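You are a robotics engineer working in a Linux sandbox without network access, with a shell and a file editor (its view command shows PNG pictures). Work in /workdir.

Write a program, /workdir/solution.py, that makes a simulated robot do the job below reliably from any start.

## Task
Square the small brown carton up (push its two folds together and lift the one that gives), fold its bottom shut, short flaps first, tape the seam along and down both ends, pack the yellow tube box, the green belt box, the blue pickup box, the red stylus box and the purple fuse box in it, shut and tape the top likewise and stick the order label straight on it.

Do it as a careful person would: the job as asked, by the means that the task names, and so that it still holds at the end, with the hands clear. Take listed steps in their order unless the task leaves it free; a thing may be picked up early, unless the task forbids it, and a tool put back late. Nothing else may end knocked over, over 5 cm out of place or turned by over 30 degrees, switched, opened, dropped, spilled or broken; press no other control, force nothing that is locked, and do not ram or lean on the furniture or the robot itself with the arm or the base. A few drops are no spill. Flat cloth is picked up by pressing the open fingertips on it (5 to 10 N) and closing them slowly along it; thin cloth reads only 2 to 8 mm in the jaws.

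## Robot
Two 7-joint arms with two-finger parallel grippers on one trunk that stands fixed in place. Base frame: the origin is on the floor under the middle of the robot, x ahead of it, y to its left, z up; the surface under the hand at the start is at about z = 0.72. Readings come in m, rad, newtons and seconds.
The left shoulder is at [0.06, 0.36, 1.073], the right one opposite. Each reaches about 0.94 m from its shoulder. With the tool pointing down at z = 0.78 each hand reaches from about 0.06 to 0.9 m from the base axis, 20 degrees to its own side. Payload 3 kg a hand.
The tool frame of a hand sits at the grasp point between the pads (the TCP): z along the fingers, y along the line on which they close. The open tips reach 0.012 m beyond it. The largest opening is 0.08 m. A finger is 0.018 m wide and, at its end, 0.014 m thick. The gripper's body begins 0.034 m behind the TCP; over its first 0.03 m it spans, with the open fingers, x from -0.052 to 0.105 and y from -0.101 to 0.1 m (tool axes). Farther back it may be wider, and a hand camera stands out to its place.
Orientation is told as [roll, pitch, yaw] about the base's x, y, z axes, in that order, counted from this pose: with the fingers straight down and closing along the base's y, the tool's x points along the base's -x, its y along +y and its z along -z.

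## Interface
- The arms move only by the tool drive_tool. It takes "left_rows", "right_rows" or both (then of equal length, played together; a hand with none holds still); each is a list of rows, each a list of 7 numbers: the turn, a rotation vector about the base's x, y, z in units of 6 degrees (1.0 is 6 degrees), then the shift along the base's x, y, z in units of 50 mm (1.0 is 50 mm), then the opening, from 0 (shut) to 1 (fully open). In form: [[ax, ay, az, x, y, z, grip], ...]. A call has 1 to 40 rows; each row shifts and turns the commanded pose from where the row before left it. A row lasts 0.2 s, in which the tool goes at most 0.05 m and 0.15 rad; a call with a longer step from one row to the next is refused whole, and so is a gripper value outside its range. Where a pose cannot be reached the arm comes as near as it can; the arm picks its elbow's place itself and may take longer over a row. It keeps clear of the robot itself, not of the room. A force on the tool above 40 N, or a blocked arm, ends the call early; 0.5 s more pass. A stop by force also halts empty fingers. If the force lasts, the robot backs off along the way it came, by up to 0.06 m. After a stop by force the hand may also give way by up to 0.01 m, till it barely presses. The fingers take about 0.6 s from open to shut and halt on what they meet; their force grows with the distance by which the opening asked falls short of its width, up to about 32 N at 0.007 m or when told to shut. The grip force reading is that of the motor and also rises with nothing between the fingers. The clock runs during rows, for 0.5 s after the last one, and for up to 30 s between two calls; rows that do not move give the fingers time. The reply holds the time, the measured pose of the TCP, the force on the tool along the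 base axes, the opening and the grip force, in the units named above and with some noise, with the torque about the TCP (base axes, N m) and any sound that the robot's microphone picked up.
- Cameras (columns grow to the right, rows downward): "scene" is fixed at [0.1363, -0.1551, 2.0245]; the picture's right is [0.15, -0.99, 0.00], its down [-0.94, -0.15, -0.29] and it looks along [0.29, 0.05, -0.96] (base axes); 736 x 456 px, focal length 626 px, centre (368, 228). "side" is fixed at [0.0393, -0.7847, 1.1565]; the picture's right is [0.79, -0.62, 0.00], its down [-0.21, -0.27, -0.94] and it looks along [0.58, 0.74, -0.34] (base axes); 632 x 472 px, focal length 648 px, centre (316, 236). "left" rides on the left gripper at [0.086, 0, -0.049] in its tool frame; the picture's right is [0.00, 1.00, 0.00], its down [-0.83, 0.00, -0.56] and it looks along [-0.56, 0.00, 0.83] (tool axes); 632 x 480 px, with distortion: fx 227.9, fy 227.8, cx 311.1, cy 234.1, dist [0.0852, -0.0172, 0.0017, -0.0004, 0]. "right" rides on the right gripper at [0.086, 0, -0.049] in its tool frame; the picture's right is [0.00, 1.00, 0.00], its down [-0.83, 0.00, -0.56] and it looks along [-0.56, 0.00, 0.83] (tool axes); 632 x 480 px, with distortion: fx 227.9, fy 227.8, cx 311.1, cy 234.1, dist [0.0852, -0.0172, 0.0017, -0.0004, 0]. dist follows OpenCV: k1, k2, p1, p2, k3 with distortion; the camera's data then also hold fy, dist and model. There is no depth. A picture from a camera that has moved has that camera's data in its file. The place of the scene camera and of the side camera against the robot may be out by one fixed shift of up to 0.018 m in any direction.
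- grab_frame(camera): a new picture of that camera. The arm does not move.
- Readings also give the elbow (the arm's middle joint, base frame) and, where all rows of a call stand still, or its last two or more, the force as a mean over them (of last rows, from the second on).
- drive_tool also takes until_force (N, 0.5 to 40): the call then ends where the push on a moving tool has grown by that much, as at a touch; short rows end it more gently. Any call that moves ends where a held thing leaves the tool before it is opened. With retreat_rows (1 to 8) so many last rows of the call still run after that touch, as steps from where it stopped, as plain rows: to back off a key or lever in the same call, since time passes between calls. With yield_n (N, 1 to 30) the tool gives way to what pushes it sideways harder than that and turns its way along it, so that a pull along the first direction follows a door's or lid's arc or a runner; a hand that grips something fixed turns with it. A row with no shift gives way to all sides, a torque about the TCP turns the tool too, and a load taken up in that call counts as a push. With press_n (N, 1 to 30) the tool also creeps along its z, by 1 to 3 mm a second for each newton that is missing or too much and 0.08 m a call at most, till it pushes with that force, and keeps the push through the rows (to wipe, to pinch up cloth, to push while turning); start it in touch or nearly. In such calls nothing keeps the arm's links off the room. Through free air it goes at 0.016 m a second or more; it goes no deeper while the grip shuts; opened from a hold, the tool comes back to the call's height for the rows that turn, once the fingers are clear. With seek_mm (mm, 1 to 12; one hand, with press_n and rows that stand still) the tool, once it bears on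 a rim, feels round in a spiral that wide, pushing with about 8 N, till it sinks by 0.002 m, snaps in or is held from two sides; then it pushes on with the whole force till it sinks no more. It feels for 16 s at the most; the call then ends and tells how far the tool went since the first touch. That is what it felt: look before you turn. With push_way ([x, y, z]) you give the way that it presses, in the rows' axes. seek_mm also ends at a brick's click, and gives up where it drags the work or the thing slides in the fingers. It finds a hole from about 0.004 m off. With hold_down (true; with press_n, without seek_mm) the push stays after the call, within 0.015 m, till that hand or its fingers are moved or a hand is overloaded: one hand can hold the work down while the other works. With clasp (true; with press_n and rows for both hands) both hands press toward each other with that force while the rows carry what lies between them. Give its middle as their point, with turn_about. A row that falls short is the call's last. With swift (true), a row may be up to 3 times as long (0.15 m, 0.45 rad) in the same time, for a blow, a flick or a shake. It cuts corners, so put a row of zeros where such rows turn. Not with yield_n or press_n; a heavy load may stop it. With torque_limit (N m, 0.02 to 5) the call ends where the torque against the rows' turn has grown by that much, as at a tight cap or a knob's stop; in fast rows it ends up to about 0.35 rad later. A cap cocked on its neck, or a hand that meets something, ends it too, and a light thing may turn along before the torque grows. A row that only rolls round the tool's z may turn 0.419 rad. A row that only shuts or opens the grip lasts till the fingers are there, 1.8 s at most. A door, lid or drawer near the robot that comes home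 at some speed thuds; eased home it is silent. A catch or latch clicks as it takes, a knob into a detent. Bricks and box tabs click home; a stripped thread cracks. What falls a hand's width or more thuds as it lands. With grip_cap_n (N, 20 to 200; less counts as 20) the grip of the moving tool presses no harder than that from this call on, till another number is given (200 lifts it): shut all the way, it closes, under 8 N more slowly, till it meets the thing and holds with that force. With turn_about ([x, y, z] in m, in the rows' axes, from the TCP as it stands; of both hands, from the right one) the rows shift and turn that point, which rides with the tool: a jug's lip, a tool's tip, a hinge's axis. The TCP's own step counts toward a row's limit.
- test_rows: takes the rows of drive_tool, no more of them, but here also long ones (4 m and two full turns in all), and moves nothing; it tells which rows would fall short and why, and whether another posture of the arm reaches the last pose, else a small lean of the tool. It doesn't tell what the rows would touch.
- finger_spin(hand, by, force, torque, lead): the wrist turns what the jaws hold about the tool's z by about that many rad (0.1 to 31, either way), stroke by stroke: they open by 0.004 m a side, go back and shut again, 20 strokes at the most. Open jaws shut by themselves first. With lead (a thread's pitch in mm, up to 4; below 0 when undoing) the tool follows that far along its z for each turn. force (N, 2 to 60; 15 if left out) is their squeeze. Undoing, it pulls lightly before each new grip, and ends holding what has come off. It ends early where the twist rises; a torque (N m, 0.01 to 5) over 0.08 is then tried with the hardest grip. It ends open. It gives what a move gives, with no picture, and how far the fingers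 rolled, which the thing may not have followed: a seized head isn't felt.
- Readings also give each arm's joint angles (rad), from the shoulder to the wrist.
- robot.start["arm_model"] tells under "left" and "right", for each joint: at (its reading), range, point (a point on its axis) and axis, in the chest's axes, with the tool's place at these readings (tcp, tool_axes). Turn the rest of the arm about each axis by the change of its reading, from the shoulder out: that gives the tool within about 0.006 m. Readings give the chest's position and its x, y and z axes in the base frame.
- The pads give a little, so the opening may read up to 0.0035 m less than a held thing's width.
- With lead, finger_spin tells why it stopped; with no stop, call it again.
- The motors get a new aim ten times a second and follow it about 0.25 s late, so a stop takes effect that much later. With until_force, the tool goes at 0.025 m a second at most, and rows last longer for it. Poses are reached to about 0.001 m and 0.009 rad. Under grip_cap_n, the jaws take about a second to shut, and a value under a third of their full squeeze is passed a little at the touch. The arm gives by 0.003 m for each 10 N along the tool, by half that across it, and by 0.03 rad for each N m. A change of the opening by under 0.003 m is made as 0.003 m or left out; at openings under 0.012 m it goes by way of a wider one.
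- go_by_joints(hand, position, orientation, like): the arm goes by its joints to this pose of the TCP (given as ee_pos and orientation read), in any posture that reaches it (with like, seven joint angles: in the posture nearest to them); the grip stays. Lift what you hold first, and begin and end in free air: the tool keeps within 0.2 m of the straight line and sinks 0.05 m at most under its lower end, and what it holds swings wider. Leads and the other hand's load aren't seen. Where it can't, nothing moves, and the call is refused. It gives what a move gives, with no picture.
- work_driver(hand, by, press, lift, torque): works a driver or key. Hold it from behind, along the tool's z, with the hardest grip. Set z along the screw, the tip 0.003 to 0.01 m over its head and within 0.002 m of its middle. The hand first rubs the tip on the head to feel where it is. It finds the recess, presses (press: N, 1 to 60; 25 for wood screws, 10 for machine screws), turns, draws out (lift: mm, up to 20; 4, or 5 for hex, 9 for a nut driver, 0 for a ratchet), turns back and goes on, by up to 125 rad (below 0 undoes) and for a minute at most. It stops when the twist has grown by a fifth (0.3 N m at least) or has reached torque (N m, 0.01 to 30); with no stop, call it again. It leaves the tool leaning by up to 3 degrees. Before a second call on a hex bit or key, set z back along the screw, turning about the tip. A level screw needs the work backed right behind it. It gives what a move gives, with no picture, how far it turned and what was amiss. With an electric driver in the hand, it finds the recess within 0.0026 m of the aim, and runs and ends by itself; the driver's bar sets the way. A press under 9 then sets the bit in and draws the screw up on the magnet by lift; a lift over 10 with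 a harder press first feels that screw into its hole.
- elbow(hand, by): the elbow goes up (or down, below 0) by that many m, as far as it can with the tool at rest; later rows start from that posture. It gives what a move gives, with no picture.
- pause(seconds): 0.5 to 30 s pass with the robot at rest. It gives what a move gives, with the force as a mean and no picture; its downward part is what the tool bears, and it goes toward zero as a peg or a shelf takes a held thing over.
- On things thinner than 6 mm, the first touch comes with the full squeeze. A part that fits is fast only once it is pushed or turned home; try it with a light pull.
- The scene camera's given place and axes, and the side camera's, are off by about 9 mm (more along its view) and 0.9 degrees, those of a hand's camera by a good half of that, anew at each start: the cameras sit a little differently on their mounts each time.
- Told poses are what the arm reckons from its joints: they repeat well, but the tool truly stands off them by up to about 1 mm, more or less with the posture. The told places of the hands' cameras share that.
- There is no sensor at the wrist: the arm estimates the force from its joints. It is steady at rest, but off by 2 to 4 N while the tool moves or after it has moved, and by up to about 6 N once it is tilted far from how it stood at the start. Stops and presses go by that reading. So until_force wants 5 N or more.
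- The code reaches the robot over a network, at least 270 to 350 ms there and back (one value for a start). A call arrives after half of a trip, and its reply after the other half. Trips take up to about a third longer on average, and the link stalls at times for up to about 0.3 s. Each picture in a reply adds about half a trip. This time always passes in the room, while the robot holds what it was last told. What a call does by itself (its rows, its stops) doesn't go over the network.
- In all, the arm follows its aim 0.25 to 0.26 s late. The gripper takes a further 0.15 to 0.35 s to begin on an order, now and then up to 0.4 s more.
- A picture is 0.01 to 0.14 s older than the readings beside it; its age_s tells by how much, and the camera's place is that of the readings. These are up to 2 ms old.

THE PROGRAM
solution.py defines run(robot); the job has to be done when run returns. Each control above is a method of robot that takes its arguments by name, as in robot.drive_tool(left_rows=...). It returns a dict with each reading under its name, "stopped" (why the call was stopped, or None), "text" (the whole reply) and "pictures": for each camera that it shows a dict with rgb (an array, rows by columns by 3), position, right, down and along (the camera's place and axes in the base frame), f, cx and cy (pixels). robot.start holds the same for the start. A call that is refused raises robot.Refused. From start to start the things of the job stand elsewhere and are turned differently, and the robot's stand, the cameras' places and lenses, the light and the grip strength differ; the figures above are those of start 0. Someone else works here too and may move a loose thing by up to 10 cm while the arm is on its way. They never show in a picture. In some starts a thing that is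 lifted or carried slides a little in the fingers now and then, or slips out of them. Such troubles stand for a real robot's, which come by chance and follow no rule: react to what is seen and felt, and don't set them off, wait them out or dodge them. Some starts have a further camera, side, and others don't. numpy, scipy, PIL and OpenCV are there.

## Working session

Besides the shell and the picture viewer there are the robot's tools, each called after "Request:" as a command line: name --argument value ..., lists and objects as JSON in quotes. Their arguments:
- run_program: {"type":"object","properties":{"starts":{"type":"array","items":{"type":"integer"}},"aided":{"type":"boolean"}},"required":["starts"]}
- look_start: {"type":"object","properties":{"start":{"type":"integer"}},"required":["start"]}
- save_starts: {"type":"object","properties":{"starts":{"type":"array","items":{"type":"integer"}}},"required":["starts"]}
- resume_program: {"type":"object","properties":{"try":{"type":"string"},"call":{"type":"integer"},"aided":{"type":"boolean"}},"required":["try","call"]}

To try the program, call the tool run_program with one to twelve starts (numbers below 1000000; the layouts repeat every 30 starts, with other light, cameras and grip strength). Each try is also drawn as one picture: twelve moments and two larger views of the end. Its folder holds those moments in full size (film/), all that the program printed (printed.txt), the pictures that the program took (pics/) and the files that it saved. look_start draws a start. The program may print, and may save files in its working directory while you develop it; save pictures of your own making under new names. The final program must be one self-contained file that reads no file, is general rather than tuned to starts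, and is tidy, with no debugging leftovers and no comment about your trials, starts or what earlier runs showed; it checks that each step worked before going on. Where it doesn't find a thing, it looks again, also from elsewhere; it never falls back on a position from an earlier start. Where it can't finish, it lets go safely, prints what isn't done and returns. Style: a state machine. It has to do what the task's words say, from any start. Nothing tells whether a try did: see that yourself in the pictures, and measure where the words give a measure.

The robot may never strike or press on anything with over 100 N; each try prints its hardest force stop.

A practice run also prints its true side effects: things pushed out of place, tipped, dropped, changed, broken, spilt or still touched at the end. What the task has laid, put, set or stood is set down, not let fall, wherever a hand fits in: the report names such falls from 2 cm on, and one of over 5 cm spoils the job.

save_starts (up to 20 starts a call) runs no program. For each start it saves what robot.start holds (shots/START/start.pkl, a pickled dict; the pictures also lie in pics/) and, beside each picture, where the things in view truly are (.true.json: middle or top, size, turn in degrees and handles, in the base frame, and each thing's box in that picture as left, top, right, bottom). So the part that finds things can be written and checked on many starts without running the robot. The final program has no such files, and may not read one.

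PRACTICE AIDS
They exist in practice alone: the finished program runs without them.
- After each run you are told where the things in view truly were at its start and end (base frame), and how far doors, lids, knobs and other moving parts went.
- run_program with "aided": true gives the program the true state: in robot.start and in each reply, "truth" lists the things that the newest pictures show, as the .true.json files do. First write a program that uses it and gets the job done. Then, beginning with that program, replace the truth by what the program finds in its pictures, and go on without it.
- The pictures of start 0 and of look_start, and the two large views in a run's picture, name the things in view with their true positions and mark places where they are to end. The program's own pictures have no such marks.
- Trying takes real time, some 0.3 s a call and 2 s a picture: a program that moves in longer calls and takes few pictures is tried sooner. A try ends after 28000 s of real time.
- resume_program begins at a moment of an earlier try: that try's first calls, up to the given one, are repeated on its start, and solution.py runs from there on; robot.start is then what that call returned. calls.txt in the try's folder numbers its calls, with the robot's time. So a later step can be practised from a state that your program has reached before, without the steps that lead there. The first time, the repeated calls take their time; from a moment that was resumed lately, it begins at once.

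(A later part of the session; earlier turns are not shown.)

Request:
run_program --starts '[63,74,78,80,61,66,1005,19,88,85,60,72]' --aided true

```text
start 63: the program ran to its end; ended at 643 s after 227 calls; force stops 0; side effects: none; picture: runs/076_start63/film.png
truly, at the start (base frame, m): small brown carton middle [0.435, 0.068, 0.732], turned -90.0 degrees; yellow tube box middle [0.585, 0.255, 0.747], turned -90.0 degrees; small brown carton inside top [0.398, 0.067, 0.801], turned -90.0 degrees; green belt box middle [0.505, 0.255, 0.741], turned -90.0 degrees; blue pickup box middle [0.366, 0.329, 0.747], turned 95.0 degrees; red stylus box middle [0.651, 0.192, 0.733], turned 96.0 degrees; purple fuse box middle [0.34, 0.255, 0.741], turned -90.0 degrees; order label middle [0.523, -0.258, 0.805], turned -90.0 degrees; carton leaflet middle [0.733, -0.05, 0.853], turned -90.0 degrees; label feeder middle [0.561, -0.258, 0.767], turned -90.0 degrees; small brown carton back top flap middle [0.513, -0.067, 0.74], turned to 0.0 degrees (shut 90.0, open 0.0); small brown carton back wall middle [0.435, -0.067, 0.74], turned to 178.0 degrees (shut 90.0, open 0.0); packing job board middle [0.46, -0.05, 0.725], turned -90.0 degrees; small brown carton front top flap middle [0.513, 0.068, 0.732], turned to 0.0 degrees (shut 90.0, open 0.0); small brown carton left top flap middle [0.509, 0.1, 0.738], turned to 0.0 degrees (shut 90.0, open 0.0); small brown carton left wall middle [0.435, 0.1, 0.738], turned to 2.0 degrees (shut 90.0, open 0.0)
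truly, at the end (base frame, m): small brown carton middle [0.449, -0.065, 0.775], turned -145.0 degrees; yellow tube box middle [0.443, 0.022, 0.754], turned 34.0 degrees; small brown carton inside top [0.409, -0.008, 0.738], turned -145.0 degrees; green belt box middle [0.442, 0.024, 0.782], turned 34.0 degrees; blue pickup box middle [0.357, -0.038, 0.754], turned 34.0 degrees; red stylus box middle [0.402, -0.03, 0.746], turned 123.0 degrees; purple fuse box middle [0.357, -0.038, 0.782], turned -147.0 degrees; order label middle [0.39, 0.023, 0.82], turned -55.0 degrees; small brown carton back top flap middle [0.384, 0.017, 0.818], turned to 90.3 degrees (shut 90.0, open 0.0); small brown carton front top flap middle [0.429, -0.036, 0.818], turned to 90.3 degrees (shut 90.0, open 0.0); small brown carton back wall middle [0.365, 0.046, 0.775], turned to 92.6 degrees (shut 90.0, open 0.0); small brown carton right top flap middle [0.351, -0.047, 0.814], turned to 90.0 degrees (shut 90.0, open 0.0); small brown carton left top flap middle [0.463, 0.028, 0.814], turned to 90.0 degrees (shut 90.0, open 0.0); label feeder middle [0.562, -0.258, 0.767], turned -90.0 degrees; small brown carton left wall middle [0.49, 0.049, 0.775], turned to 87.4 degrees (shut 90.0, open 0.0); small brown carton right wall middle [0.323, -0.068, 0.775], turned to 87.4 degrees (shut 90.0, open 0.0)
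truly, parts that move: small brown carton back top flap turns from 90 (shut) to 0 (open) degrees: 0 at the start, -100.5 to 90.3 on the way, 90.3 at the end; small brown carton back wall turns from 90 (shut) to 0 (open) degrees: 178 at the start, 55.9 to 178 on the way, 92.6 at the end; small brown carton front top flap turns from 90 (shut) to 0 (open) degrees: 0 at the start, -99.9 to 90.4 on the way, 90.3 at the end; small brown carton left top flap turns from 90 (shut) to 0 (open) degrees: 0 at the start, 0 to 90.3 on the way, 90 at the end; small brown carton left wall turns from 90 (shut) to 0 (open) degrees: 2 at the start, 2 to 124.1 on the way, 87.4 at the end; small brown carton left bottom flap turns from 90 (shut) to 0 (open) degrees: 0 at the start, 0 to 90.3 on the way, 89.7 at the end; small brown carton front bottom flap turns from 90 (shut) to 0 (open) degrees: 0 at the start, 0 to 90.3 on the way, 90 at the end; small brown carton right wall turns from 90 (shut) to 0 (open) degrees: 2 at the start, 2 to 124.1 on the way, 87.4 at the end
The carton is packed, taped and labelled.

start 74: the program ran to its end; ended at 894 s after 306 calls; force stops 0; side effects: none; picture: runs/076_start74/film.png
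truly, at the start (base frame, m): small brown carton middle [0.485, -0.032, 0.732], turned -90.0 degrees; yellow tube box middle [0.718, 0.145, 0.737], turned -92.0 degrees; small brown carton inside top [0.448, -0.033, 0.801], turned -90.0 degrees; green belt box middle [0.555, 0.155, 0.741], turned -90.0 degrees; blue pickup box middle [0.47, 0.2, 0.747], turned -90.0 degrees; red stylus box middle [0.386, 0.094, 0.743], turned -18.0 degrees; purple fuse box middle [0.39, 0.155, 0.741], turned -90.0 degrees; order label middle [0.573, -0.358, 0.805], turned -90.0 degrees; label feeder middle [0.611, -0.358, 0.767], turned -90.0 degrees; carton leaflet middle [0.783, -0.15, 0.853], turned -90.0 degrees; small brown carton back top flap middle [0.563, -0.167, 0.74], turned to 0.0 degrees (shut 90.0, open 0.0); small brown carton back wall middle [0.485, -0.167, 0.74], turned to 178.0 degrees (shut 90.0, open 0.0); packing job board middle [0.51, -0.15, 0.725], turned -90.0 degrees; small brown carton left top flap middle [0.559, 0.0, 0.738], turned to 0.0 degrees (shut 90.0, open 0.0); small brown carton back bottom flap middle [0.407, -0.167, 0.74], turned to 0.0 degrees (shut 90.0, open 0.0); small brown carton left wall middle [0.485, 0.0, 0.738], turned to 2.0 degrees (shut 90.0, open 0.0)
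truly, at the end (base frame, m): small brown carton middle [0.492, -0.128, 0.775], turned -152.0 degrees; yellow tube box middle [0.497, -0.038, 0.754], turned 28.0 degrees; small brown carton inside top [0.459, -0.067, 0.738], turned -152.0 degrees; green belt box middle [0.496, -0.038, 0.782], turned 28.0 degrees; blue pickup box middle [0.404, -0.092, 0.754], turned -152.0 degrees; red stylus box middle [0.449, -0.087, 0.746], turned -62.0 degrees; purple fuse box middle [0.402, -0.091, 0.782], turned -153.0 degrees; order label middle [0.439, -0.036, 0.82], turned -62.0 degrees; small brown carton front top flap middle [0.476, -0.097, 0.818], turned to 90.3 degrees (shut 90.0, open 0.0); small brown carton back top flap middle [0.437, -0.039, 0.818], turned to 90.3 degrees (shut 90.0, open 0.0); small brown carton back wall middle [0.421, -0.009, 0.775], turned to 92.8 degrees (shut 90.0, open 0.0); small brown carton left top flap middle [0.517, -0.038, 0.814], turned to 90.0 degrees (shut 90.0, open 0.0); small brown carton right top flap middle [0.396, -0.099, 0.814], turned to 90.0 degrees (shut 90.0, open 0.0); packing job board middle [0.51, -0.15, 0.725], turned -90.0 degrees; small brown carton left wall middle [0.546, -0.02, 0.775], turned to 87.2 degrees (shut 90.0, open 0.0); small brown carton right wall middle [0.367, -0.116, 0.775], turned to 87.2 degrees (shut 90.0, open 0.0)
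truly, parts that move: small brown carton back top flap turns from 90 (shut) to 0 (open) degrees: 0 at the start, -100.4 to 90.3 on the way, 90.3 at the end; small brown carton back wall turns from 90 (shut) to 0 (open) degrees: 178 at the start, 56 to 178 on the way, 92.8 at the end; small brown carton left top flap turns from 90 (shut) to 0 (open) degrees: 0 at the start, 0 to 90.7 on the way, 90 at the end; small brown carton back bottom flap turns from 90 (shut) to 0 (open) degrees: 0 at the start, -1.5 to 90.3 on the way, 90 at the end; small brown carton left wall turns from 90 (shut) to 0 (open) degrees: 2 at the start, 2 to 124 on the way, 87.2 at the end; small brown carton left bottom flap turns from 90 (shut) to 0 (open) degrees: 0 at the start, 0 to 90.5 on the way, 89.7 at the end; small brown carton front bottom flap turns from 90 (shut) to 0 (open) degrees: 0 at the start, 0 to 90.4 on the way, 90 at the end; small brown carton right bottom flap turns from 90 (shut) to 0 (open) degrees: -0 at the start, -0 to 90.7 on the way, 89.7 at the end
The tape is not complete; laying another strip.
The tape is not complete; laying another strip.
The tape is not complete; laying another strip.
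Not done: tape its bottom.

start 78: the program ran to its end; ended at 857 s after 305 calls; force stops 1, the hardest at 40 N; side effects: none; picture: runs/076_start78/film.png
truly, at the start (base frame, m): small brown carton middle [0.485, -0.082, 0.732], turned -90.0 degrees; yellow tube box middle [0.635, 0.105, 0.747], turned -90.0 degrees; small brown carton inside top [0.448, -0.083, 0.801], turned -90.0 degrees; green belt box middle [0.555, 0.105, 0.741], turned -90.0 degrees; blue pickup box middle [0.4, 0.169, 0.747], turned -16.0 degrees; red stylus box middle [0.719, 0.081, 0.733], turned -126.0 degrees; purple fuse box middle [0.384, 0.066, 0.741], turned -66.0 degrees; order label middle [0.573, -0.408, 0.805], turned -90.0 degrees; label feeder middle [0.611, -0.408, 0.767], turned -90.0 degrees; carton leaflet middle [0.783, -0.2, 0.853], turned -90.0 degrees; small brown carton right top flap middle [0.559, -0.25, 0.734], turned to -0.0 degrees (shut 90.0, open 0.0); small brown carton back top flap middle [0.563, -0.217, 0.74], turned to 0.0 degrees (shut 90.0, open 0.0); small brown carton right wall middle [0.485, -0.25, 0.734], turned to 2.0 degrees (shut 90.0, open 0.0); small brown carton back wall middle [0.485, -0.217, 0.74], turned to 178.0 degrees (shut 90.0, open 0.0); packing job board middle [0.51, -0.2, 0.725], turned -90.0 degrees; small brown carton left top flap middle [0.559, -0.05, 0.738], turned to 0.0 degrees (shut 90.0, open 0.0)
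truly, at the end (base frame, m): small brown carton middle [0.494, -0.177, 0.775], turned -152.0 degrees; yellow tube box middle [0.504, -0.083, 0.754], turned 29.0 degrees; small brown carton inside top [0.461, -0.116, 0.738], turned -152.0 degrees; green belt box middle [0.501, -0.084, 0.782], turned 29.0 degrees; blue pickup box middle [0.404, -0.142, 0.754], turned -63.0 degrees; red stylus box middle [0.462, -0.125, 0.746], turned 118.0 degrees; purple fuse box middle [0.405, -0.141, 0.782], turned -153.0 degrees; order label middle [0.442, -0.086, 0.82], turned -62.0 degrees; small brown carton front top flap middle [0.478, -0.146, 0.818], turned to 90.3 degrees (shut 90.0, open 0.0); small brown carton back top flap middle [0.439, -0.088, 0.818], turned to 90.3 degrees (shut 90.0, open 0.0); small brown carton back wall middle [0.423, -0.058, 0.775], turned to 92.9 degrees (shut 90.0, open 0.0); small brown carton left top flap middle [0.519, -0.087, 0.814], turned to 90.0 degrees (shut 90.0, open 0.0); small brown carton right top flap middle [0.398, -0.147, 0.814], turned to 90.0 degrees (shut 90.0, open 0.0); packing job board middle [0.51, -0.2, 0.725], turned -90.0 degrees; small brown carton left wall middle [0.548, -0.069, 0.775], turned to 87.1 degrees (shut 90.0, open 0.0); small brown carton right wall middle [0.369, -0.165, 0.775], turned to 87.1 degrees (shut 90.0, open 0.0)
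truly, parts that move: small brown carton right top flap turns from 90 (shut) to 0 (open) degrees: -0 at the start, -0 to 90.2 on the way, 90 at the end; small brown carton back top flap turns from 90 (shut) to 0 (open) degrees: 0 at the start, -100.1 to 90.3 on the way, 90.3 at the end; small brown carton right wall turns from 90 (shut) to 0 (open) degrees: 2 at the start, 2 to 124.7 on the way, 87.1 at the end; small brown carton back wall turns from 90 (shut) to 0 (open) degrees: 178 at the start, 55.3 to 178 on the way, 92.9 at the end; small brown carton left top flap turns from 90 (shut) to 0 (open) degrees: 0 at the start, 0 to 90.6 on the way, 90 at the end; small brown carton right bottom flap turns from 90 (shut) to 0 (open) degrees: -0 at the start, -0 to 90.6 on the way, 89.7 at the end; small brown carton back bottom flap turns from 90 (shut) to 0 (open) degrees: 0 at the start, -1.5 to 90.3 on the way, 90 at the end; small brown carton left wall turns from 90 (shut) to 0 (open) degrees: 2 at the start, 2 to 124.7 on the way, 87.1 at the end
The tape is not complete; laying another strip.
In 'tape': stopped in row 15 (left hand): the force on the tool passed its limit at 40 N (the readings are from after the stop) (hand on the other arm); the commanded pose is now the measured one
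While withdrawing: a pose was out of reach
The tape is not complete; laying another strip.
In 'tape': stopped in row 5 (right hand): the arm was blocked (hand on something outside); the commanded pose is now the measured one
The tape is not complete; laying another strip.
In 'tape': stopped in row 6 (right hand): the arm was blocked (hand on something outside); the commanded pose is now the measured one
The tape is not complete; laying another strip.
In 'tip_over': a pose was out of reach
While withdrawing: a pose was out of reach
In 'tip_over': a pose was out of reach
While withdrawing: a pose was out of reach
The carton is packed, taped and labelled.

start 80: the program ran to its end; ended at 506 s after 159 calls; force stops 3, the hardest at 40 N; side effects: none; picture: runs/076_start80/film.png
truly, at the start (base frame, m): small brown carton middle [0.485, 0.118, 0.732], turned -90.0 degrees; yellow tube box middle [0.635, 0.305, 0.747], turned -90.0 degrees; small brown carton inside top [0.448, 0.117, 0.801], turned -90.0 degrees; green belt box middle [0.555, 0.305, 0.741], turned -90.0 degrees; blue pickup box middle [0.47, 0.35, 0.747], turned -90.0 degrees; red stylus box middle [0.47, 0.27, 0.743], turned -90.0 degrees; purple fuse box middle [0.39, 0.305, 0.741], turned -90.0 degrees; order label middle [0.573, -0.208, 0.805], turned -90.0 degrees; small brown carton back wall middle [0.485, -0.017, 0.74], turned to 178.0 degrees (shut 90.0, open 0.0); small brown carton back bottom flap middle [0.407, -0.017, 0.74], turned to 0.0 degrees (shut 90.0, open 0.0); small brown carton back top flap middle [0.563, -0.017, 0.74], turned to 0.0 degrees (shut 90.0, open 0.0); small brown carton right bottom flap middle [0.411, -0.05, 0.734], turned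 to -0.0 degrees (shut 90.0, open 0.0); packing job board middle [0.51, 0.0, 0.725], turned -90.0 degrees; label feeder middle [0.611, -0.208, 0.767], turned -90.0 degrees; small brown carton front bottom flap middle [0.407, 0.118, 0.732], turned to 0.0 degrees (shut 90.0, open 0.0); small brown carton front top flap middle [0.563, 0.118, 0.732], turned to 0.0 degrees (shut 90.0, open 0.0)
truly, at the end (base frame, m): small brown carton middle [0.556, -0.034, 0.841], turned 38.0 degrees; yellow tube box middle [0.635, 0.305, 0.747], turned -90.0 degrees; small brown carton inside top [0.513, 0.02, 0.879], turned 38.0 degrees; green belt box middle [0.555, 0.305, 0.741], turned -90.0 degrees; blue pickup box middle [0.47, 0.35, 0.747], turned -90.0 degrees; red stylus box middle [0.47, 0.27, 0.743], turned -90.0 degrees; purple fuse box middle [0.39, 0.305, 0.741], turned -90.0 degrees; order label middle [0.573, -0.208, 0.805], turned -90.0 degrees; small brown carton back bottom flap middle [0.497, 0.051, 0.884], turned to 90.3 degrees (shut 90.0, open 0.0); small brown carton front bottom flap middle [0.535, -0.007, 0.884], turned to 90.3 degrees (shut 90.0, open 0.0); small brown carton back wall middle [0.475, 0.078, 0.841], turned to 92.8 degrees (shut 90.0, open 0.0); small brown carton right bottom flap middle [0.568, 0.065, 0.881], turned to 90.0 degrees (shut 90.0, open 0.0); small brown carton left bottom flap middle [0.464, -0.021, 0.881], turned to 90.0 degrees (shut 90.0, open 0.0); small brown carton right wall middle [0.596, 0.085, 0.841], turned to 87.2 degrees (shut 90.0, open 0.0); small brown carton left wall middle [0.436, -0.041, 0.841], turned to 87.2 degrees (shut 90.0, open 0.0); small brown carton front top flap middle [0.556, -0.034, 0.764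], turned to 1.2 degrees (shut 90.0, open 0.0)
truly, parts that move: small brown carton back wall turns from 90 (shut) to 0 (open) degrees: 178 at the start, 55.3 to 178 on the way, 92.8 at the end; small brown carton back bottom flap turns from 90 (shut) to 0 (open) degrees: 0 at the start, -1.5 to 90.4 on the way, 90.3 at the end; small brown carton back top flap turns from 90 (shut) to 0 (open) degrees: 0 at the start, 0 to 2 on the way, 2 at the end; small brown carton right bottom flap turns from 90 (shut) to 0 (open) degrees: -0 at the start, -0 to 90.8 on the way, 90 at the end; small brown carton front bottom flap turns from 90 (shut) to 0 (open) degrees: 0 at the start, 0 to 90.3 on the way, 90.3 at the end; small brown carton front top flap turns from 90 (shut) to 0 (open) degrees: 0 at the start, 0 to 2.3 on the way, 1.2 at the end; small brown carton left bottom flap turns from 90 (shut) to 0 (open) degrees: 0 at the start, 0 to 90.4 on the way, 90 at the end; small brown carton left wall turns from 90 (shut) to 0 (open) degrees: 2 at the start, 2 to 124.7 on the way, 87.2 at the end
The tape is not complete; laying another strip.
In 'tape': stopped in row 16 (left hand): the force on the tool passed its limit at 40 N (the readings are from after the stop); the commanded pose is now the measured one
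While withdrawing: a pose was out of reach
The tape is not complete; laying another strip.
In 'tape': a pose was out of reach
The tape is not complete; laying another strip.
In 'tape': a pose was out of reach
The tape is not complete; laying another strip.
In 'tape': a pose was out of reach
While withdrawing: a move was refused: it found no way there; nothing moved
The tape is not complete; laying another strip.
In 'tape': stopped in row 7 (right hand): the force on the tool passed its limit at 40 N (the readings are from after the stop); the commanded pose is now the measured one
The tape is not complete; laying another strip.
In 'tape': stopped in row 7 (right hand): the force on the tool passed its limit at 40 N (the readings are from after the stop); the commanded pose is now the measured one
The tape is not complete; laying another strip.
Giving up: 'tape' did not succeed.
Not done: tape its bottom; pack the boxes; fold its top shut; tape its top; put the tape gun back; stick the label on.

start 61: the program ran to its end; ended at 651 s after 248 calls; force stops 0; side effects: none; picture: runs/076_start61/film.png
truly, at the start (base frame, m): small brown carton middle [0.635, 0.118, 0.732], turned -90.0 degrees; yellow tube box middle [0.857, 0.286, 0.742], turned 63.0 degrees; small brown carton inside top [0.598, 0.117, 0.801], turned -90.0 degrees; green belt box middle [0.705, 0.305, 0.741], turned -90.0 degrees; blue pickup box middle [0.538, 0.398, 0.745], turned 97.0 degrees; red stylus box middle [0.62, 0.27, 0.743], turned -90.0 degrees; purple fuse box middle [0.562, 0.3, 0.741], turned -116.0 degrees; order label middle [0.723, -0.208, 0.805], turned -90.0 degrees; label feeder middle [0.761, -0.208, 0.767], turned -90.0 degrees; small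 brown carton left bottom flap middle [0.561, 0.15, 0.738], turned to 0.0 degrees (shut 90.0, open 0.0); small brown carton left wall middle [0.635, 0.15, 0.738], turned to 2.0 degrees (shut 90.0, open 0.0); small brown carton back top flap middle [0.713, -0.017, 0.74], turned to 0.0 degrees (shut 90.0, open 0.0); small brown carton back wall middle [0.635, -0.017, 0.74], turned to 178.0 degrees (shut 90.0, open 0.0); small brown carton front bottom flap middle [0.557, 0.118, 0.732], turned to 0.0 degrees (shut 90.0, open 0.0); small brown carton right bottom flap middle [0.561, -0.05, 0.734], turned to -0.0 degrees (shut 90.0, open 0.0); small brown carton left top flap middle [0.709, 0.15, 0.738], turned to 0.0 degrees (shut 90.0, open 0.0)
truly, at the end (base frame, m): small brown carton middle [0.609, -0.048, 0.775], turned -179.0 degrees; yellow tube box middle [0.66, 0.029, 0.754], turned -179.0 degrees; small brown carton inside top [0.608, 0.021, 0.738], turned -179.0 degrees; green belt box middle [0.659, 0.028, 0.782], turned 1.0 degrees; blue pickup box middle [0.548, 0.023, 0.754], turned 1.0 degrees; red stylus box middle [0.602, 0.009, 0.746], turned 91.0 degrees; purple fuse box middle [0.547, 0.023, 0.782], turned -179.0 degrees; order label middle [0.606, 0.058, 0.82], turned -89.0 degrees; small brown carton front top flap middle [0.608, -0.014, 0.818], turned to 90.3 degrees (shut 90.0, open 0.0); small brown carton back top flap middle [0.601, 0.056, 0.818], turned to 90.3 degrees (shut 90.0, open 0.0); small brown carton back wall middle [0.6, 0.09, 0.775], turned to 92.7 degrees (shut 90.0, open 0.0); small brown carton left top flap middle [0.672, 0.021, 0.814], turned to 90.0 degrees (shut 90.0, open 0.0); small brown carton right top flap middle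 [0.537, 0.021, 0.814], turned to 90.0 degrees (shut 90.0, open 0.0); small brown carton right wall middle [0.503, 0.019, 0.775], turned to 87.3 degrees (shut 90.0, open 0.0); small brown carton left wall middle [0.706, 0.023, 0.775], turned to 87.3 degrees (shut 90.0, open 0.0); label feeder middle [0.761, -0.208, 0.767], turned -90.0 degrees
truly, parts that move: small brown carton left bottom flap turns from 90 (shut) to 0 (open) degrees: 0 at the start, 0 to 90.3 on the way, 89.7 at the end; small brown carton left wall turns from 90 (shut) to 0 (open) degrees: 2 at the start, 2 to 124.1 on the way, 87.3 at the end; small brown carton back top flap turns from 90 (shut) to 0 (open) degrees: 0 at the start, -99.8 to 90.3 on the way, 90.3 at the end; small brown carton back wall turns from 90 (shut) to 0 (open) degrees: 178 at the start, 55.9 to 178 on the way, 92.7 at the end; small brown carton front bottom flap turns from 90 (shut) to 0 (open) degrees: 0 at the start, 0 to 90.3 on the way, 90 at the end; small brown carton right bottom flap turns from 90 (shut) to 0 (open) degrees: -0 at the start, -0 to 90.5 on the way, 89.7 at the end; small brown carton left top flap turns from 90 (shut) to 0 (open) degrees: 0 at the start, 0 to 90.4 on the way, 90 at the end; small brown carton back bottom flap turns from 90 (shut) to 0 (open) degrees: 0 at the start, -1.5 to 90.3 on the way, 90 at the end
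In 'pack': the blue pickup box is not between the fingers
The carton is packed, taped and labelled.

start 66: the program ran to its end; ended at 767 s after 320 calls; force stops 0; side effects: none; picture: runs/076_start66/film.png
truly, at the start (base frame, m): small brown carton middle [0.635, -0.082, 0.732], turned -90.0 degrees; yellow tube box middle [0.854, 0.085, 0.742], turned 112.0 degrees; small brown carton inside top [0.598, -0.083, 0.801], turned -90.0 degrees; green belt box middle [0.705, 0.105, 0.741], turned -90.0 degrees; blue pickup box middle [0.819, 0.2, 0.745], turned 20.0 degrees; red stylus box middle [0.62, 0.07, 0.743], turned -90.0 degrees; purple fuse box middle [0.554, 0.093, 0.741], turned 40.0 degrees; order label middle [0.723, -0.408, 0.805], turned -90.0 degrees; small brown carton right bottom flap middle [0.561, -0.25, 0.734], turned to -0.0 degrees (shut 90.0, open 0.0); small brown carton back bottom flap middle [0.557, -0.217, 0.74], turned to 0.0 degrees (shut 90.0, open 0.0); small brown carton right wall middle [0.635, -0.25, 0.734], turned to 2.0 degrees (shut 90.0, open 0.0); small brown carton back wall middle [0.635, -0.217, 0.74], turned to 178.0 degrees (shut 90.0, open 0.0); small brown carton right top flap middle [0.709, -0.25, 0.734], turned to -0.0 degrees (shut 90.0, open 0.0); packing job board middle [0.66, -0.2, 0.725], turned -90.0 degrees; small brown carton back top flap middle [0.713, -0.217, 0.74], turned to 0.0 degrees (shut 90.0, open 0.0); label feeder middle [0.761, -0.408, 0.767], turned -90.0 degrees
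truly, at the end (base frame, m): small brown carton middle [0.605, -0.192, 0.775], turned 180.0 degrees; yellow tube box middle [0.65, -0.118, 0.754], turned -1.0 degrees; small brown carton inside top [0.605, -0.122, 0.738], turned 180.0 degrees; green belt box middle [0.65, -0.117, 0.782], turned -1.0 degrees; blue pickup box middle [0.544, -0.119, 0.754], turned -92.0 degrees; red stylus box middle [0.59, -0.136, 0.746], turned 88.0 degrees; purple fuse box middle [0.545, -0.118, 0.782], turned -2.0 degrees; order label middle [0.606, -0.086, 0.82], turned -91.0 degrees; small brown carton back top flap middle [0.599, -0.087, 0.818], turned to 90.0 degrees (shut 90.0, open 0.0); small brown carton front top flap middle [0.605, -0.157, 0.818], turned to 90.0 degrees (shut 90.0, open 0.0); small brown carton back wall middle [0.599, -0.053, 0.775], turned to 92.9 degrees (shut 90.0, open 0.0); small brown carton right top flap middle [0.535, -0.12, 0.814], turned to 89.7 degrees (shut 90.0, open 0.0); small brown carton left top flap middle [0.669, -0.124, 0.814], turned to 89.7 degrees (shut 90.0, open 0.0); small brown carton left wall middle [0.704, -0.123, 0.775], turned to 87.1 degrees (shut 90.0, open 0.0); small brown carton right wall middle [0.5, -0.122, 0.775], turned to 87.1 degrees (shut 90.0, open 0.0); small brown carton back bottom flap middle [0.599, -0.087, 0.732], turned to 90.0 degrees (shut 90.0, open 0.0)
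truly, parts that move: small brown carton right bottom flap turns from 90 (shut) to 0 (open) degrees: -0 at the start, -0 to 90.4 on the way, 89.7 at the end; small brown carton back bottom flap turns from 90 (shut) to 0 (open) degrees: 0 at the start, -0.7 to 90.3 on the way, 90 at the end; small brown carton right wall turns from 90 (shut) to 0 (open) degrees: 2 at the start, 2 to 133.2 on the way, 87.1 at the end; small brown carton back wall turns from 90 (shut) to 0 (open) degrees: 178 at the start, 46.8 to 178 on the way, 92.9 at the end; small brown carton right top flap turns from 90 (shut) to 0 (open) degrees: -0 at the start, -0 to 90 on the way, 89.7 at the end; small brown carton back top flap turns from 90 (shut) to 0 (open) degrees: 0 at the start, -99.9 to 90.3 on the way, 90 at the end; small brown carton left bottom flap turns from 90 (shut) to 0 (open) degrees: 0 at the start, 0 to 90 on the way, 89.7 at the end; small brown carton front bottom flap turns from 90 (shut) to 0 (open) degrees: 0 at the start, 0 to 90.4 on the way, 90 at the end
In 'pack': a pose was out of reach
In 'inspect_label': the label is not straight on the carton
In 'label': the label is not in sight
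In 'label': the label is not in sight
In 'label': the label is not in sight
Giving up: 'label' did not succeed.
Not done: stick the label on.

start 1005: the program ran to its end; ended at 823 s after 310 calls; force stops 0; side effects: none; picture: runs/076_start1005/film.png
truly, at the start (base frame, m): small brown carton middle [0.532, 0.12, 0.732], turned -90.0 degrees; yellow tube box middle [0.681, 0.308, 0.747], turned -90.0 degrees; small brown carton inside top [0.495, 0.12, 0.801], turned -90.0 degrees; green belt box middle [0.601, 0.308, 0.741], turned -90.0 degrees; blue pickup box middle [0.424, 0.383, 0.747], turned 166.0 degrees; red stylus box middle [0.516, 0.272, 0.743], turned -90.0 degrees; purple fuse box middle [0.437, 0.265, 0.741], turned 22.0 degrees; order label middle [0.621, -0.205, 0.805], turned -90.0 degrees; small brown carton back bottom flap middle [0.455, -0.015, 0.74], turned to 0.0 degrees (shut 90.0, open 0.0); small brown carton right bottom flap middle [0.459, -0.048, 0.734], turned to -0.0 degrees (shut 90.0, open 0.0); small brown carton back wall middle [0.533, -0.015, 0.74], turned to 178.0 degrees (shut 90.0, open 0.0); packing job board middle [0.557, 0.002, 0.725], turned -90.0 degrees; small brown carton back top flap middle [0.61, -0.015, 0.74], turned to 0.0 degrees (shut 90.0, open 0.0); small brown carton front bottom flap middle [0.454, 0.119, 0.732], turned to 0.0 degrees (shut 90.0, open 0.0); small brown carton left bottom flap middle [0.458, 0.152, 0.738], turned to 0.0 degrees (shut 90.0, open 0.0); small brown carton left wall middle [0.532, 0.152, 0.738], turned to 2.0 degrees (shut 90.0, open 0.0)
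truly, at the end (base frame, m): small brown carton middle [0.53, -0.043, 0.775], turned -158.0 degrees; yellow tube box middle [0.543, 0.043, 0.754], turned 21.0 degrees; small brown carton inside top [0.505, 0.022, 0.738], turned -158.0 degrees; green belt box middle [0.543, 0.044, 0.782], turned 21.0 degrees; blue pickup box middle [0.447, -0.001, 0.754], turned -159.0 degrees; red stylus box middle [0.494, 0.0, 0.746], turned 111.0 degrees; purple fuse box middle [0.447, 0.002, 0.782], turned 21.0 degrees; order label middle [0.488, 0.054, 0.82], turned -69.0 degrees; small brown carton front top flap middle [0.518, -0.011, 0.818], turned to 90.3 degrees (shut 90.0, open 0.0); small brown carton back top flap middle [0.486, 0.052, 0.818], turned to 90.3 degrees (shut 90.0, open 0.0); small brown carton back wall middle [0.473, 0.084, 0.775], turned to 92.9 degrees (shut 90.0, open 0.0); small brown carton left top flap middle [0.565, 0.044, 0.814], turned to 90.0 degrees (shut 90.0, open 0.0); small brown carton right top flap middle [0.438, -0.003, 0.814], turned to 90.0 degrees (shut 90.0, open 0.0); label feeder middle [0.66, -0.205, 0.767], turned -90.0 degrees; small brown carton left wall middle [0.596, 0.058, 0.775], turned to 87.1 degrees (shut 90.0, open 0.0); small brown carton right wall middle [0.407, -0.017, 0.775], turned to 87.1 degrees (shut 90.0, open 0.0)
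truly, parts that move: small brown carton back bottom flap turns from 90 (shut) to 0 (open) degrees: 0 at the start, -1.5 to 90.3 on the way, 90 at the end; small brown carton right bottom flap turns from 90 (shut) to 0 (open) degrees: -0 at the start, -0 to 90.7 on the way, 89.7 at the end; small brown carton back wall turns from 90 (shut) to 0 (open) degrees: 178 at the start, 45.6 to 178 on the way, 92.9 at the end; small brown carton back top flap turns from 90 (shut) to 0 (open) degrees: 0 at the start, -101.2 to 90.3 on the way, 90.3 at the end; small brown carton front bottom flap turns from 90 (shut) to 0 (open) degrees: 0 at the start, 0 to 90.4 on the way, 90 at the end; small brown carton left bottom flap turns from 90 (shut) to 0 (open) degrees: 0 at the start, 0 to 90.3 on the way, 89.7 at the end; small brown carton left wall turns from 90 (shut) to 0 (open) degrees: 2 at the start, 2 to 134.4 on the way, 87.1 at the end; small brown carton left top flap turns from 90 (shut) to 0 (open) degrees: 0 at the start, 0 to 91.1 on the way, 90 at the end
The carton is packed, taped and labelled.

start 19: the program ran to its end; ended at 415 s after 146 calls; force stops 1, the hardest at 40 N; side effects: none; picture: runs/076_start19/film.png
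truly, at the start (base frame, m): small brown carton middle [0.485, 0.068, 0.732], turned -90.0 degrees; yellow tube box middle [0.635, 0.255, 0.747], turned -90.0 degrees; small brown carton inside top [0.448, 0.067, 0.801], turned -90.0 degrees; green belt box middle [0.716, 0.251, 0.731], turned 174.0 degrees; blue pickup box middle [0.39, 0.348, 0.745], turned 95.0 degrees; red stylus box middle [0.64, -0.009, 0.743], turned 28.0 degrees; purple fuse box middle [0.383, 0.217, 0.741], turned 101.0 degrees; order label middle [0.573, -0.258, 0.805], turned -90.0 degrees; small brown carton back wall middle [0.485, -0.067, 0.74], turned to 178.0 degrees (shut 90.0, open 0.0); small brown carton right wall middle [0.485, -0.1, 0.734], turned to 2.0 degrees (shut 90.0, open 0.0); label feeder middle [0.611, -0.258, 0.767], turned -90.0 degrees; small brown carton right top flap middle [0.559, -0.1, 0.734], turned to -0.0 degrees (shut 90.0, open 0.0); small brown carton back top flap middle [0.563, -0.067, 0.74], turned to 0.0 degrees (shut 90.0, open 0.0); small brown carton right bottom flap middle [0.411, -0.1, 0.734], turned to -0.0 degrees (shut 90.0, open 0.0); small brown carton back bottom flap middle [0.407, -0.067, 0.74], turned to 0.0 degrees (shut 90.0, open 0.0); packing job board middle [0.51, -0.05, 0.725], turned -90.0 degrees
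truly, at the end (base frame, m): small brown carton middle [0.475, 0.025, 0.841], turned 28.0 degrees; yellow tube box middle [0.635, 0.255, 0.747], turned -90.0 degrees; small brown carton inside top [0.443, 0.086, 0.879], turned 28.0 degrees; green belt box middle [0.716, 0.251, 0.731], turned 174.0 degrees; blue pickup box middle [0.389, 0.349, 0.745], turned 93.0 degrees; red stylus box middle [0.532, 0.26, 0.743], turned -90.0 degrees; purple fuse box middle [0.382, 0.221, 0.741], turned 103.0 degrees; order label middle [0.573, -0.258, 0.805], turned -90.0 degrees; small brown carton back bottom flap middle [0.429, 0.126, 0.906], turned to 52.6 degrees (shut 90.0, open 0.0); small brown carton front bottom flap middle [0.462, 0.049, 0.905], turned to 52.9 degrees (shut 90.0, open 0.0); small brown carton right bottom flap middle [0.504, 0.121, 0.882], turned to 88.6 degrees (shut 90.0, open 0.0); small brown carton back wall middle [0.416, 0.15, 0.841], turned to 92.9 degrees (shut 90.0, open 0.0); small brown carton left bottom flap middle [0.387, 0.055, 0.882], turned to 88.6 degrees (shut 90.0, open 0.0); small brown carton right wall middle [0.535, 0.136, 0.841], turned to 87.1 degrees (shut 90.0, open 0.0); small brown carton left wall middle [0.356, 0.04, 0.841], turned to 87.1 degrees (shut 90.0, open 0.0); small brown carton back top flap middle [0.416, 0.15, 0.764], turned to 1.1 degrees (shut 90.0, open 0.0)
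truly, parts that move: small brown carton back wall turns from 90 (shut) to 0 (open) degrees: 178 at the start, 53.1 to 178 on the way, 92.9 at the end; small brown carton right wall turns from 90 (shut) to 0 (open) degrees: 2 at the start, 2 to 126.9 on the way, 87.1 at the end; small brown carton right top flap turns from 90 (shut) to 0 (open) degrees: -0 at the start, -0 to 1.6 on the way, 1.1 at the end; small brown carton back top flap turns from 90 (shut) to 0 (open) degrees: 0 at the start, 0 to 11.9 on the way, 1.1 at the end; small brown carton right bottom flap turns from 90 (shut) to 0 (open) degrees: -0 at the start, -0 to 90 on the way, 88.6 at the end; small brown carton back bottom flap turns from 90 (shut) to 0 (open) degrees: 0 at the start, -1.5 to 90.4 on the way, 52.6 at the end; small brown carton left bottom flap turns from 90 (shut) to 0 (open) degrees: 0 at the start, 0 to 90 on the way, 88.6 at the end; small brown carton left wall turns from 90 (shut) to 0 (open) degrees: 2 at the start, 2 to 126.9 on the way, 87.1 at the end
In 'square': stopped in row 39 (right hand): the force on the tool passed its limit at 40 N (the readings are from after the stop); the commanded pose is now the measured one
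In 'tape': stopped in row 12 (right hand): the held thing left the tool; the commanded pose is now the measured one
In 'fold_long': a pose was out of reach
In 'fold_long': a pose was out of reach
In 'fold_long': a pose was out of reach
In 'fold_long': a pose was out of reach
In 'fold_long': a pose was out of reach
In 'fold_long': a pose was out of reach
Giving up: 'fold_long' did not succeed.
Not done: tape its bottom; pack the boxes; fold its top shut; tape its top; put the tape gun back; stick the label on.

start 88: the program ran to its end; ended at 826 s after 320 calls; force stops 0; side effects: none; picture: runs/076_start88/film.png
truly, at the start (base frame, m): small brown carton middle [0.635, -0.032, 0.732], turned -90.0 degrees; yellow tube box middle [0.785, 0.155, 0.747], turned -90.0 degrees; small brown carton inside top [0.598, -0.033, 0.801], turned -90.0 degrees; green belt box middle [0.863, 0.125, 0.736], turned -25.0 degrees; blue pickup box middle [0.507, 0.206, 0.747], turned 81.0 degrees; red stylus box middle [0.8, -0.042, 0.743], turned -170.0 degrees; purple fuse box middle [0.533, 0.119, 0.741], turned -109.0 degrees; order label middle [0.723, -0.358, 0.805], turned -90.0 degrees; small brown carton back bottom flap middle [0.557, -0.167, 0.74], turned to 0.0 degrees (shut 90.0, open 0.0); small brown carton right bottom flap middle [0.561, -0.2, 0.734], turned to -0.0 degrees (shut 90.0, open 0.0); small brown carton back wall middle [0.635, -0.167, 0.74], turned to 178.0 degrees (shut 90.0, open 0.0); small brown carton right wall middle [0.635, -0.2, 0.734], turned to 2.0 degrees (shut 90.0, open 0.0); packing job board middle [0.66, -0.15, 0.725], turned -90.0 degrees; small brown carton left wall middle [0.635, 0.0, 0.738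], turned to 2.0 degrees (shut 90.0, open 0.0); small brown carton back top flap middle [0.713, -0.167, 0.74], turned to 0.0 degrees (shut 90.0, open 0.0); small brown carton right top flap middle [0.709, -0.2, 0.734], turned to -0.0 degrees (shut 90.0, open 0.0)
truly, at the end (base frame, m): small brown carton middle [0.614, -0.142, 0.775], turned 179.0 degrees; yellow tube box middle [0.661, -0.066, 0.754], turned -1.0 degrees; small brown carton inside top [0.615, -0.073, 0.738], turned 179.0 degrees; green belt box middle [0.661, -0.067, 0.782], turned 179.0 degrees; blue pickup box middle [0.553, -0.068, 0.754], turned -2.0 degrees; red stylus box middle [0.603, -0.089, 0.746], turned 90.0 degrees; purple fuse box middle [0.555, -0.069, 0.782], turned 178.0 degrees; order label middle [0.612, -0.037, 0.82], turned -90.0 degrees; small brown carton back top flap middle [0.609, -0.038, 0.818], turned to 90.3 degrees (shut 90.0, open 0.0); small brown carton front top flap middle [0.615, -0.107, 0.818], turned to 90.3 degrees (shut 90.0, open 0.0); small brown carton back wall middle [0.61, -0.003, 0.775], turned to 92.9 degrees (shut 90.0, open 0.0); small brown carton right top flap middle [0.544, -0.07, 0.814], turned to 90.0 degrees (shut 90.0, open 0.0); small brown carton left top flap middle [0.679, -0.075, 0.814], turned to 89.9 degrees (shut 90.0, open 0.0); small brown carton right wall middle [0.51, -0.071, 0.775], turned to 87.1 degrees (shut 90.0, open 0.0); small brown carton left wall middle [0.714, -0.074, 0.775], turned to 87.1 degrees (shut 90.0, open 0.0); packing job board middle [0.66, -0.15, 0.725], turned -90.0 degrees
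truly, parts that move: small brown carton back bottom flap turns from 90 (shut) to 0 (open) degrees: 0 at the start, -1.5 to 90.3 on the way, 90 at the end; small brown carton right bottom flap turns from 90 (shut) to 0 (open) degrees: -0 at the start, -0 to 90.7 on the way, 89.7 at the end; small brown carton back wall turns from 90 (shut) to 0 (open) degrees: 178 at the start, 46.2 to 178 on the way, 92.9 at the end; small brown carton right wall turns from 90 (shut) to 0 (open) degrees: 2 at the start, 2 to 133.8 on the way, 87.1 at the end; small brown carton left wall turns from 90 (shut) to 0 (open) degrees: 2 at the start, 2 to 133.8 on the way, 87.1 at the end; small brown carton back top flap turns from 90 (shut) to 0 (open) degrees: 0 at the start, -142.7 to 90.3 on the way, 90.3 at the end; small brown carton right top flap turns from 90 (shut) to 0 (open) degrees: -0 at the start, -0 to 90.5 on the way, 90 at the end; small brown carton left bottom flap turns from 90 (shut) to 0 (open) degrees: 0 at the start, 0 to 90.3 on the way, 89.7 at the end
In 'fold_long': the long flaps are not shut
In 'fold_long': a pose was out of reach
In 'fold_long': the long flaps are not shut
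The tape is not complete; laying another strip.
The carton is packed, taped and labelled.

start 85: the program ran to its end; ended at 810 s after 313 calls; force stops 1, the hardest at 40 N; side effects: none; picture: runs/076_start85/film.png
truly, at the start (base frame, m): small brown carton middle [0.435, 0.018, 0.732], turned -90.0 degrees; yellow tube box middle [0.585, 0.205, 0.747], turned -90.0 degrees; small brown carton inside top [0.398, 0.017, 0.801], turned -90.0 degrees; green belt box middle [0.505, 0.205, 0.741], turned -90.0 degrees; blue pickup box middle [0.42, 0.25, 0.747], turned -90.0 degrees; red stylus box middle [0.42, 0.17, 0.743], turned -90.0 degrees; purple fuse box middle [0.34, 0.205, 0.741], turned -90.0 degrees; order label middle [0.523, -0.308, 0.805], turned -90.0 degrees; carton leaflet middle [0.733, -0.1, 0.853], turned -90.0 degrees; small brown carton back top flap middle [0.513, -0.117, 0.74], turned to 0.0 degrees (shut 90.0, open 0.0); small brown carton right top flap middle [0.509, -0.15, 0.734], turned to -0.0 degrees (shut 90.0, open 0.0); label feeder middle [0.561, -0.308, 0.767], turned -90.0 degrees; small brown carton back wall middle [0.435, -0.117, 0.74], turned to 178.0 degrees (shut 90.0, open 0.0); packing job board middle [0.46, -0.1, 0.725], turned -90.0 degrees; small brown carton right wall middle [0.435, -0.15, 0.734], turned to 2.0 degrees (shut 90.0, open 0.0); small brown carton front top flap middle [0.513, 0.018, 0.732], turned to 0.0 degrees (shut 90.0, open 0.0)
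truly, at the end (base frame, m): small brown carton middle [0.441, -0.06, 0.775], turned -145.0 degrees; yellow tube box middle [0.434, 0.03, 0.754], turned 36.0 degrees; small brown carton inside top [0.401, -0.004, 0.738], turned -145.0 degrees; green belt box middle [0.432, 0.033, 0.782], turned 37.0 degrees; blue pickup box middle [0.349, -0.037, 0.754], turned -145.0 degrees; red stylus box middle [0.399, -0.02, 0.748], turned -55.0 degrees; purple fuse box middle [0.349, -0.033, 0.782], turned -145.0 degrees; order label middle [0.448, -0.144, 0.976], turned -55.0 degrees; small brown carton front top flap middle [0.421, -0.032, 0.818], turned to 90.3 degrees (shut 90.0, open 0.0); small brown carton back top flap middle [0.376, 0.021, 0.818], turned to 90.3 degrees (shut 90.0, open 0.0); small brown carton back wall middle [0.356, 0.049, 0.775], turned to 92.7 degrees (shut 90.0, open 0.0); small brown carton left top flap middle [0.455, 0.033, 0.814], turned to 90.0 degrees (shut 90.0, open 0.0); small brown carton right top flap middle [0.343, -0.043, 0.814], turned to 90.0 degrees (shut 90.0, open 0.0); packing job board middle [0.46, -0.1, 0.725], turned -90.0 degrees; small brown carton left wall middle [0.482, 0.054, 0.775], turned to 87.3 degrees (shut 90.0, open 0.0); small brown carton right wall middle [0.316, -0.064, 0.775], turned to 87.3 degrees (shut 90.0, open 0.0)
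truly, parts that move: small brown carton back top flap turns from 90 (shut) to 0 (open) degrees: 0 at the start, -100.9 to 90.3 on the way, 90.3 at the end; small brown carton right top flap turns from 90 (shut) to 0 (open) degrees: -0 at the start, -0 to 95.6 on the way, 90 at the end; small brown carton back wall turns from 90 (shut) to 0 (open) degrees: 178 at the start, 55.5 to 178 on the way, 92.7 at the end; small brown carton right wall turns from 90 (shut) to 0 (open) degrees: 2 at the start, 2 to 124.5 on the way, 87.3 at the end; small brown carton front top flap turns from 90 (shut) to 0 (open) degrees: 0 at the start, -100.9 to 90.4 on the way, 90.3 at the end; small brown carton left wall turns from 90 (shut) to 0 (open) degrees: 2 at the start, 2 to 124.5 on the way, 87.3 at the end; small brown carton left top flap turns from 90 (shut) to 0 (open) degrees: 0 at the start, 0 to 95.3 on the way, 90 at the end; small brown carton left bottom flap turns from 90 (shut) to 0 (open) degrees: 0 at the start, 0 to 90 on the way, 89.7 at the end
In 'pack': the red stylus box is not where it was seen
In 'fold_long': a pose was out of reach
While withdrawing: a pose was out of reach
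In 'tape': stopped in row 6 (right hand): the arm was blocked; the commanded pose is now the measured one
In 'label': stopped in row 2 (right hand): the force on the tool passed its limit at 40 N (the readings are from after the stop); the commanded pose is now the measured one
In 'label': the label is not in sight
In 'label': the label is not in sight
In 'label': the label is not in sight
Giving up: 'label' did not succeed.
Not done: stick the label on.

start 60: the program ran to its end; ended at 926 s after 328 calls; force stops 0; side effects: none; picture: runs/076_start60/film.png
truly, at the start (base frame, m): small brown carton middle [0.528, -0.084, 0.732], turned -90.0 degrees; yellow tube box middle [0.679, 0.102, 0.747], turned -90.0 degrees; small brown carton inside top [0.491, -0.084, 0.801], turned -90.0 degrees; green belt box middle [0.599, 0.103, 0.741], turned -90.0 degrees; blue pickup box middle [0.514, 0.148, 0.747], turned -90.0 degrees; red stylus box middle [0.513, 0.068, 0.743], turned -90.0 degrees; purple fuse box middle [0.434, 0.104, 0.741], turned -90.0 degrees; order label middle [0.614, -0.41, 0.805], turned -90.0 degrees; small brown carton back wall middle [0.527, -0.219, 0.74], turned to 178.0 degrees (shut 90.0, open 0.0); small brown carton back bottom flap middle [0.449, -0.219, 0.74], turned to 0.0 degrees (shut 90.0, open 0.0); small brown carton right wall middle [0.527, -0.252, 0.734], turned to 2.0 degrees (shut 90.0, open 0.0); small brown carton right bottom flap middle [0.453, -0.251, 0.734], turned to -0.0 degrees (shut 90.0, open 0.0); small brown carton back top flap middle [0.604, -0.22, 0.74], turned to 0.0 degrees (shut 90.0, open 0.0); packing job board middle [0.552, -0.202, 0.725], turned -90.0 degrees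; small brown carton right top flap middle [0.6, -0.252, 0.734], turned to -0.0 degrees (shut 90.0, open 0.0); small brown carton front bottom flap middle [0.45, -0.084, 0.732], turned to 0.0 degrees (shut 90.0, open 0.0)
truly, at the end (base frame, m): small brown carton middle [0.534, -0.181, 0.775], turned -158.0 degrees; yellow tube box middle [0.548, -0.092, 0.754], turned 22.0 degrees; small brown carton inside top [0.508, -0.117, 0.738], turned -158.0 degrees; green belt box middle [0.552, -0.089, 0.782], turned 22.0 degrees; blue pickup box middle [0.45, -0.135, 0.754], turned -159.0 degrees; red stylus box middle [0.491, -0.134, 0.748], turned -67.0 degrees; purple fuse box middle [0.448, -0.134, 0.782], turned -159.0 degrees; order label middle [0.492, -0.085, 0.82], turned -69.0 degrees; small brown carton front top flap middle [0.521, -0.149, 0.818], turned to 90.3 degrees (shut 90.0, open 0.0); small brown carton back top flap middle [0.49, -0.087, 0.818], turned to 90.3 degrees (shut 90.0, open 0.0); small brown carton back wall middle [0.477, -0.055, 0.775], turned to 92.7 degrees (shut 90.0, open 0.0); small brown carton left top flap middle [0.569, -0.094, 0.814], turned to 90.0 degrees (shut 90.0, open 0.0); small brown carton right top flap middle [0.442, -0.141, 0.814], turned to 90.0 degrees (shut 90.0, open 0.0); packing job board middle [0.552, -0.202, 0.725], turned -90.0 degrees; small brown carton left wall middle [0.6, -0.08, 0.775], turned to 87.3 degrees (shut 90.0, open 0.0); small brown carton right wall middle [0.411, -0.155, 0.775], turned to 87.3 degrees (shut 90.0, open 0.0)
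truly, parts that move: small brown carton back wall turns from 90 (shut) to 0 (open) degrees: 178 at the start, 92.6 to 178 on the way, 92.7 at the end; small brown carton back bottom flap turns from 90 (shut) to 0 (open) degrees: 0 at the start, 0 to 90.2 on the way, 90 at the end; small brown carton right wall turns from 90 (shut) to 0 (open) degrees: 2 at the start, 2 to 87.4 on the way, 87.3 at the end; small brown carton right bottom flap turns from 90 (shut) to 0 (open) degrees: -0 at the start, -0 to 89.9 on the way, 89.7 at the end; small brown carton back top flap turns from 90 (shut) to 0 (open) degrees: 0 at the start, -83.7 to 90.3 on the way, 90.3 at the end; small brown carton right top flap turns from 90 (shut) to 0 (open) degrees: -0 at the start, -0 to 91.5 on the way, 90 at the end; small brown carton front bottom flap turns from 90 (shut) to 0 (open) degrees: 0 at the start, 0 to 90.2 on the way, 90.1 at the end; small brown carton left bottom flap turns from 90 (shut) to 0 (open) degrees: 0 at the start, 0 to 89.9 on the way, 89.7 at the end
The tape is not complete; laying another strip.
The tape is not complete; laying another strip.
Not done: tape its bottom.

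start 72: the program ran to its end; ended at 714 s after 276 calls; force stops 0; side effects: none; picture: runs/076_start72/film.png
truly, at the start (base frame, m): small brown carton middle [0.578, 0.109, 0.732], turned -91.0 degrees; yellow tube box middle [0.73, 0.295, 0.747], turned -91.0 degrees; small brown carton inside top [0.541, 0.109, 0.801], turned -91.0 degrees; green belt box middle [0.65, 0.296, 0.741], turned -91.0 degrees; blue pickup box middle [0.566, 0.342, 0.747], turned -91.0 degrees; red stylus box middle [0.727, 0.093, 0.743], turned -122.0 degrees; purple fuse box middle [0.485, 0.297, 0.741], turned -91.0 degrees; order label middle [0.662, -0.218, 0.805], turned -91.0 degrees; small brown carton back bottom flap middle [0.499, -0.025, 0.74], turned to 0.0 degrees (shut 90.0, open 0.0); small brown carton right bottom flap middle [0.502, -0.058, 0.734], turned to -0.0 degrees (shut 90.0, open 0.0); small brown carton back wall middle [0.576, -0.026, 0.74], turned to 178.0 degrees (shut 90.0, open 0.0); small brown carton front bottom flap middle [0.5, 0.11, 0.732], turned to 0.0 degrees (shut 90.0, open 0.0); small brown carton left bottom flap middle [0.505, 0.142, 0.738], turned to 0.0 degrees (shut 90.0, open 0.0); packing job board middle [0.602, -0.009, 0.725], turned -91.0 degrees; small brown carton back top flap middle [0.654, -0.027, 0.74], turned to 0.0 degrees (shut 90.0, open 0.0); small brown carton left wall middle [0.578, 0.141, 0.738], turned to 2.0 degrees (shut 90.0, open 0.0)
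truly, at the end (base frame, m): small brown carton middle [0.559, -0.056, 0.775], turned -168.0 degrees; yellow tube box middle [0.587, 0.027, 0.754], turned 12.0 degrees; small brown carton inside top [0.545, 0.011, 0.738], turned -168.0 degrees; green belt box middle [0.586, 0.026, 0.782], turned 12.0 degrees; blue pickup box middle [0.485, 0.001, 0.754], turned -168.0 degrees; red stylus box middle [0.531, -0.005, 0.746], turned 101.0 degrees; purple fuse box middle [0.483, 0.001, 0.782], turned -169.0 degrees; order label middle [0.536, 0.047, 0.82], turned -78.0 degrees; small brown carton front top flap middle [0.552, -0.023, 0.818], turned to 90.3 degrees (shut 90.0, open 0.0); small brown carton back top flap middle [0.531, 0.044, 0.818], turned to 90.3 degrees (shut 90.0, open 0.0); small brown carton back wall middle [0.524, 0.078, 0.775], turned to 92.9 degrees (shut 90.0, open 0.0); small brown carton left top flap middle [0.608, 0.023, 0.814], turned to 90.0 degrees (shut 90.0, open 0.0); small brown carton right top flap middle [0.475, -0.002, 0.814], turned to 90.0 degrees (shut 90.0, open 0.0); label feeder middle [0.7, -0.218, 0.767], turned -91.0 degrees; small brown carton left wall middle [0.641, 0.032, 0.775], turned to 87.1 degrees (shut 90.0, open 0.0); small brown carton right wall middle [0.442, -0.01, 0.775], turned to 87.1 degrees (shut 90.0, open 0.0)
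truly, parts that move: small brown carton back bottom flap turns from 90 (shut) to 0 (open) degrees: 0 at the start, -1.5 to 90.3 on the way, 90 at the end; small brown carton right bottom flap turns from 90 (shut) to 0 (open) degrees: -0 at the start, -0 to 90 on the way, 89.7 at the end; small brown carton back wall turns from 90 (shut) to 0 (open) degrees: 178 at the start, 46.4 to 178 on the way, 92.9 at the end; small brown carton front bottom flap turns from 90 (shut) to 0 (open) degrees: 0 at the start, 0 to 90.3 on the way, 90 at the end; small brown carton left bottom flap turns from 90 (shut) to 0 (open) degrees: 0 at the start, 0 to 90 on the way, 89.7 at the end; small brown carton back top flap turns from 90 (shut) to 0 (open) degrees: 0 at the start, -143.5 to 90.3 on the way, 90.3 at the end; small brown carton left wall turns from 90 (shut) to 0 (open) degrees: 2 at the start, 2 to 133.6 on the way, 87.1 at the end; small brown carton left top flap turns from 90 (shut) to 0 (open) degrees: 0 at the start, 0 to 90 on the way, 90 at the end
In 'pack': the red stylus box is not where it was seen
In 'pack': the purple fuse box is not between the fingers
The carton is packed, taped and labelled.
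```

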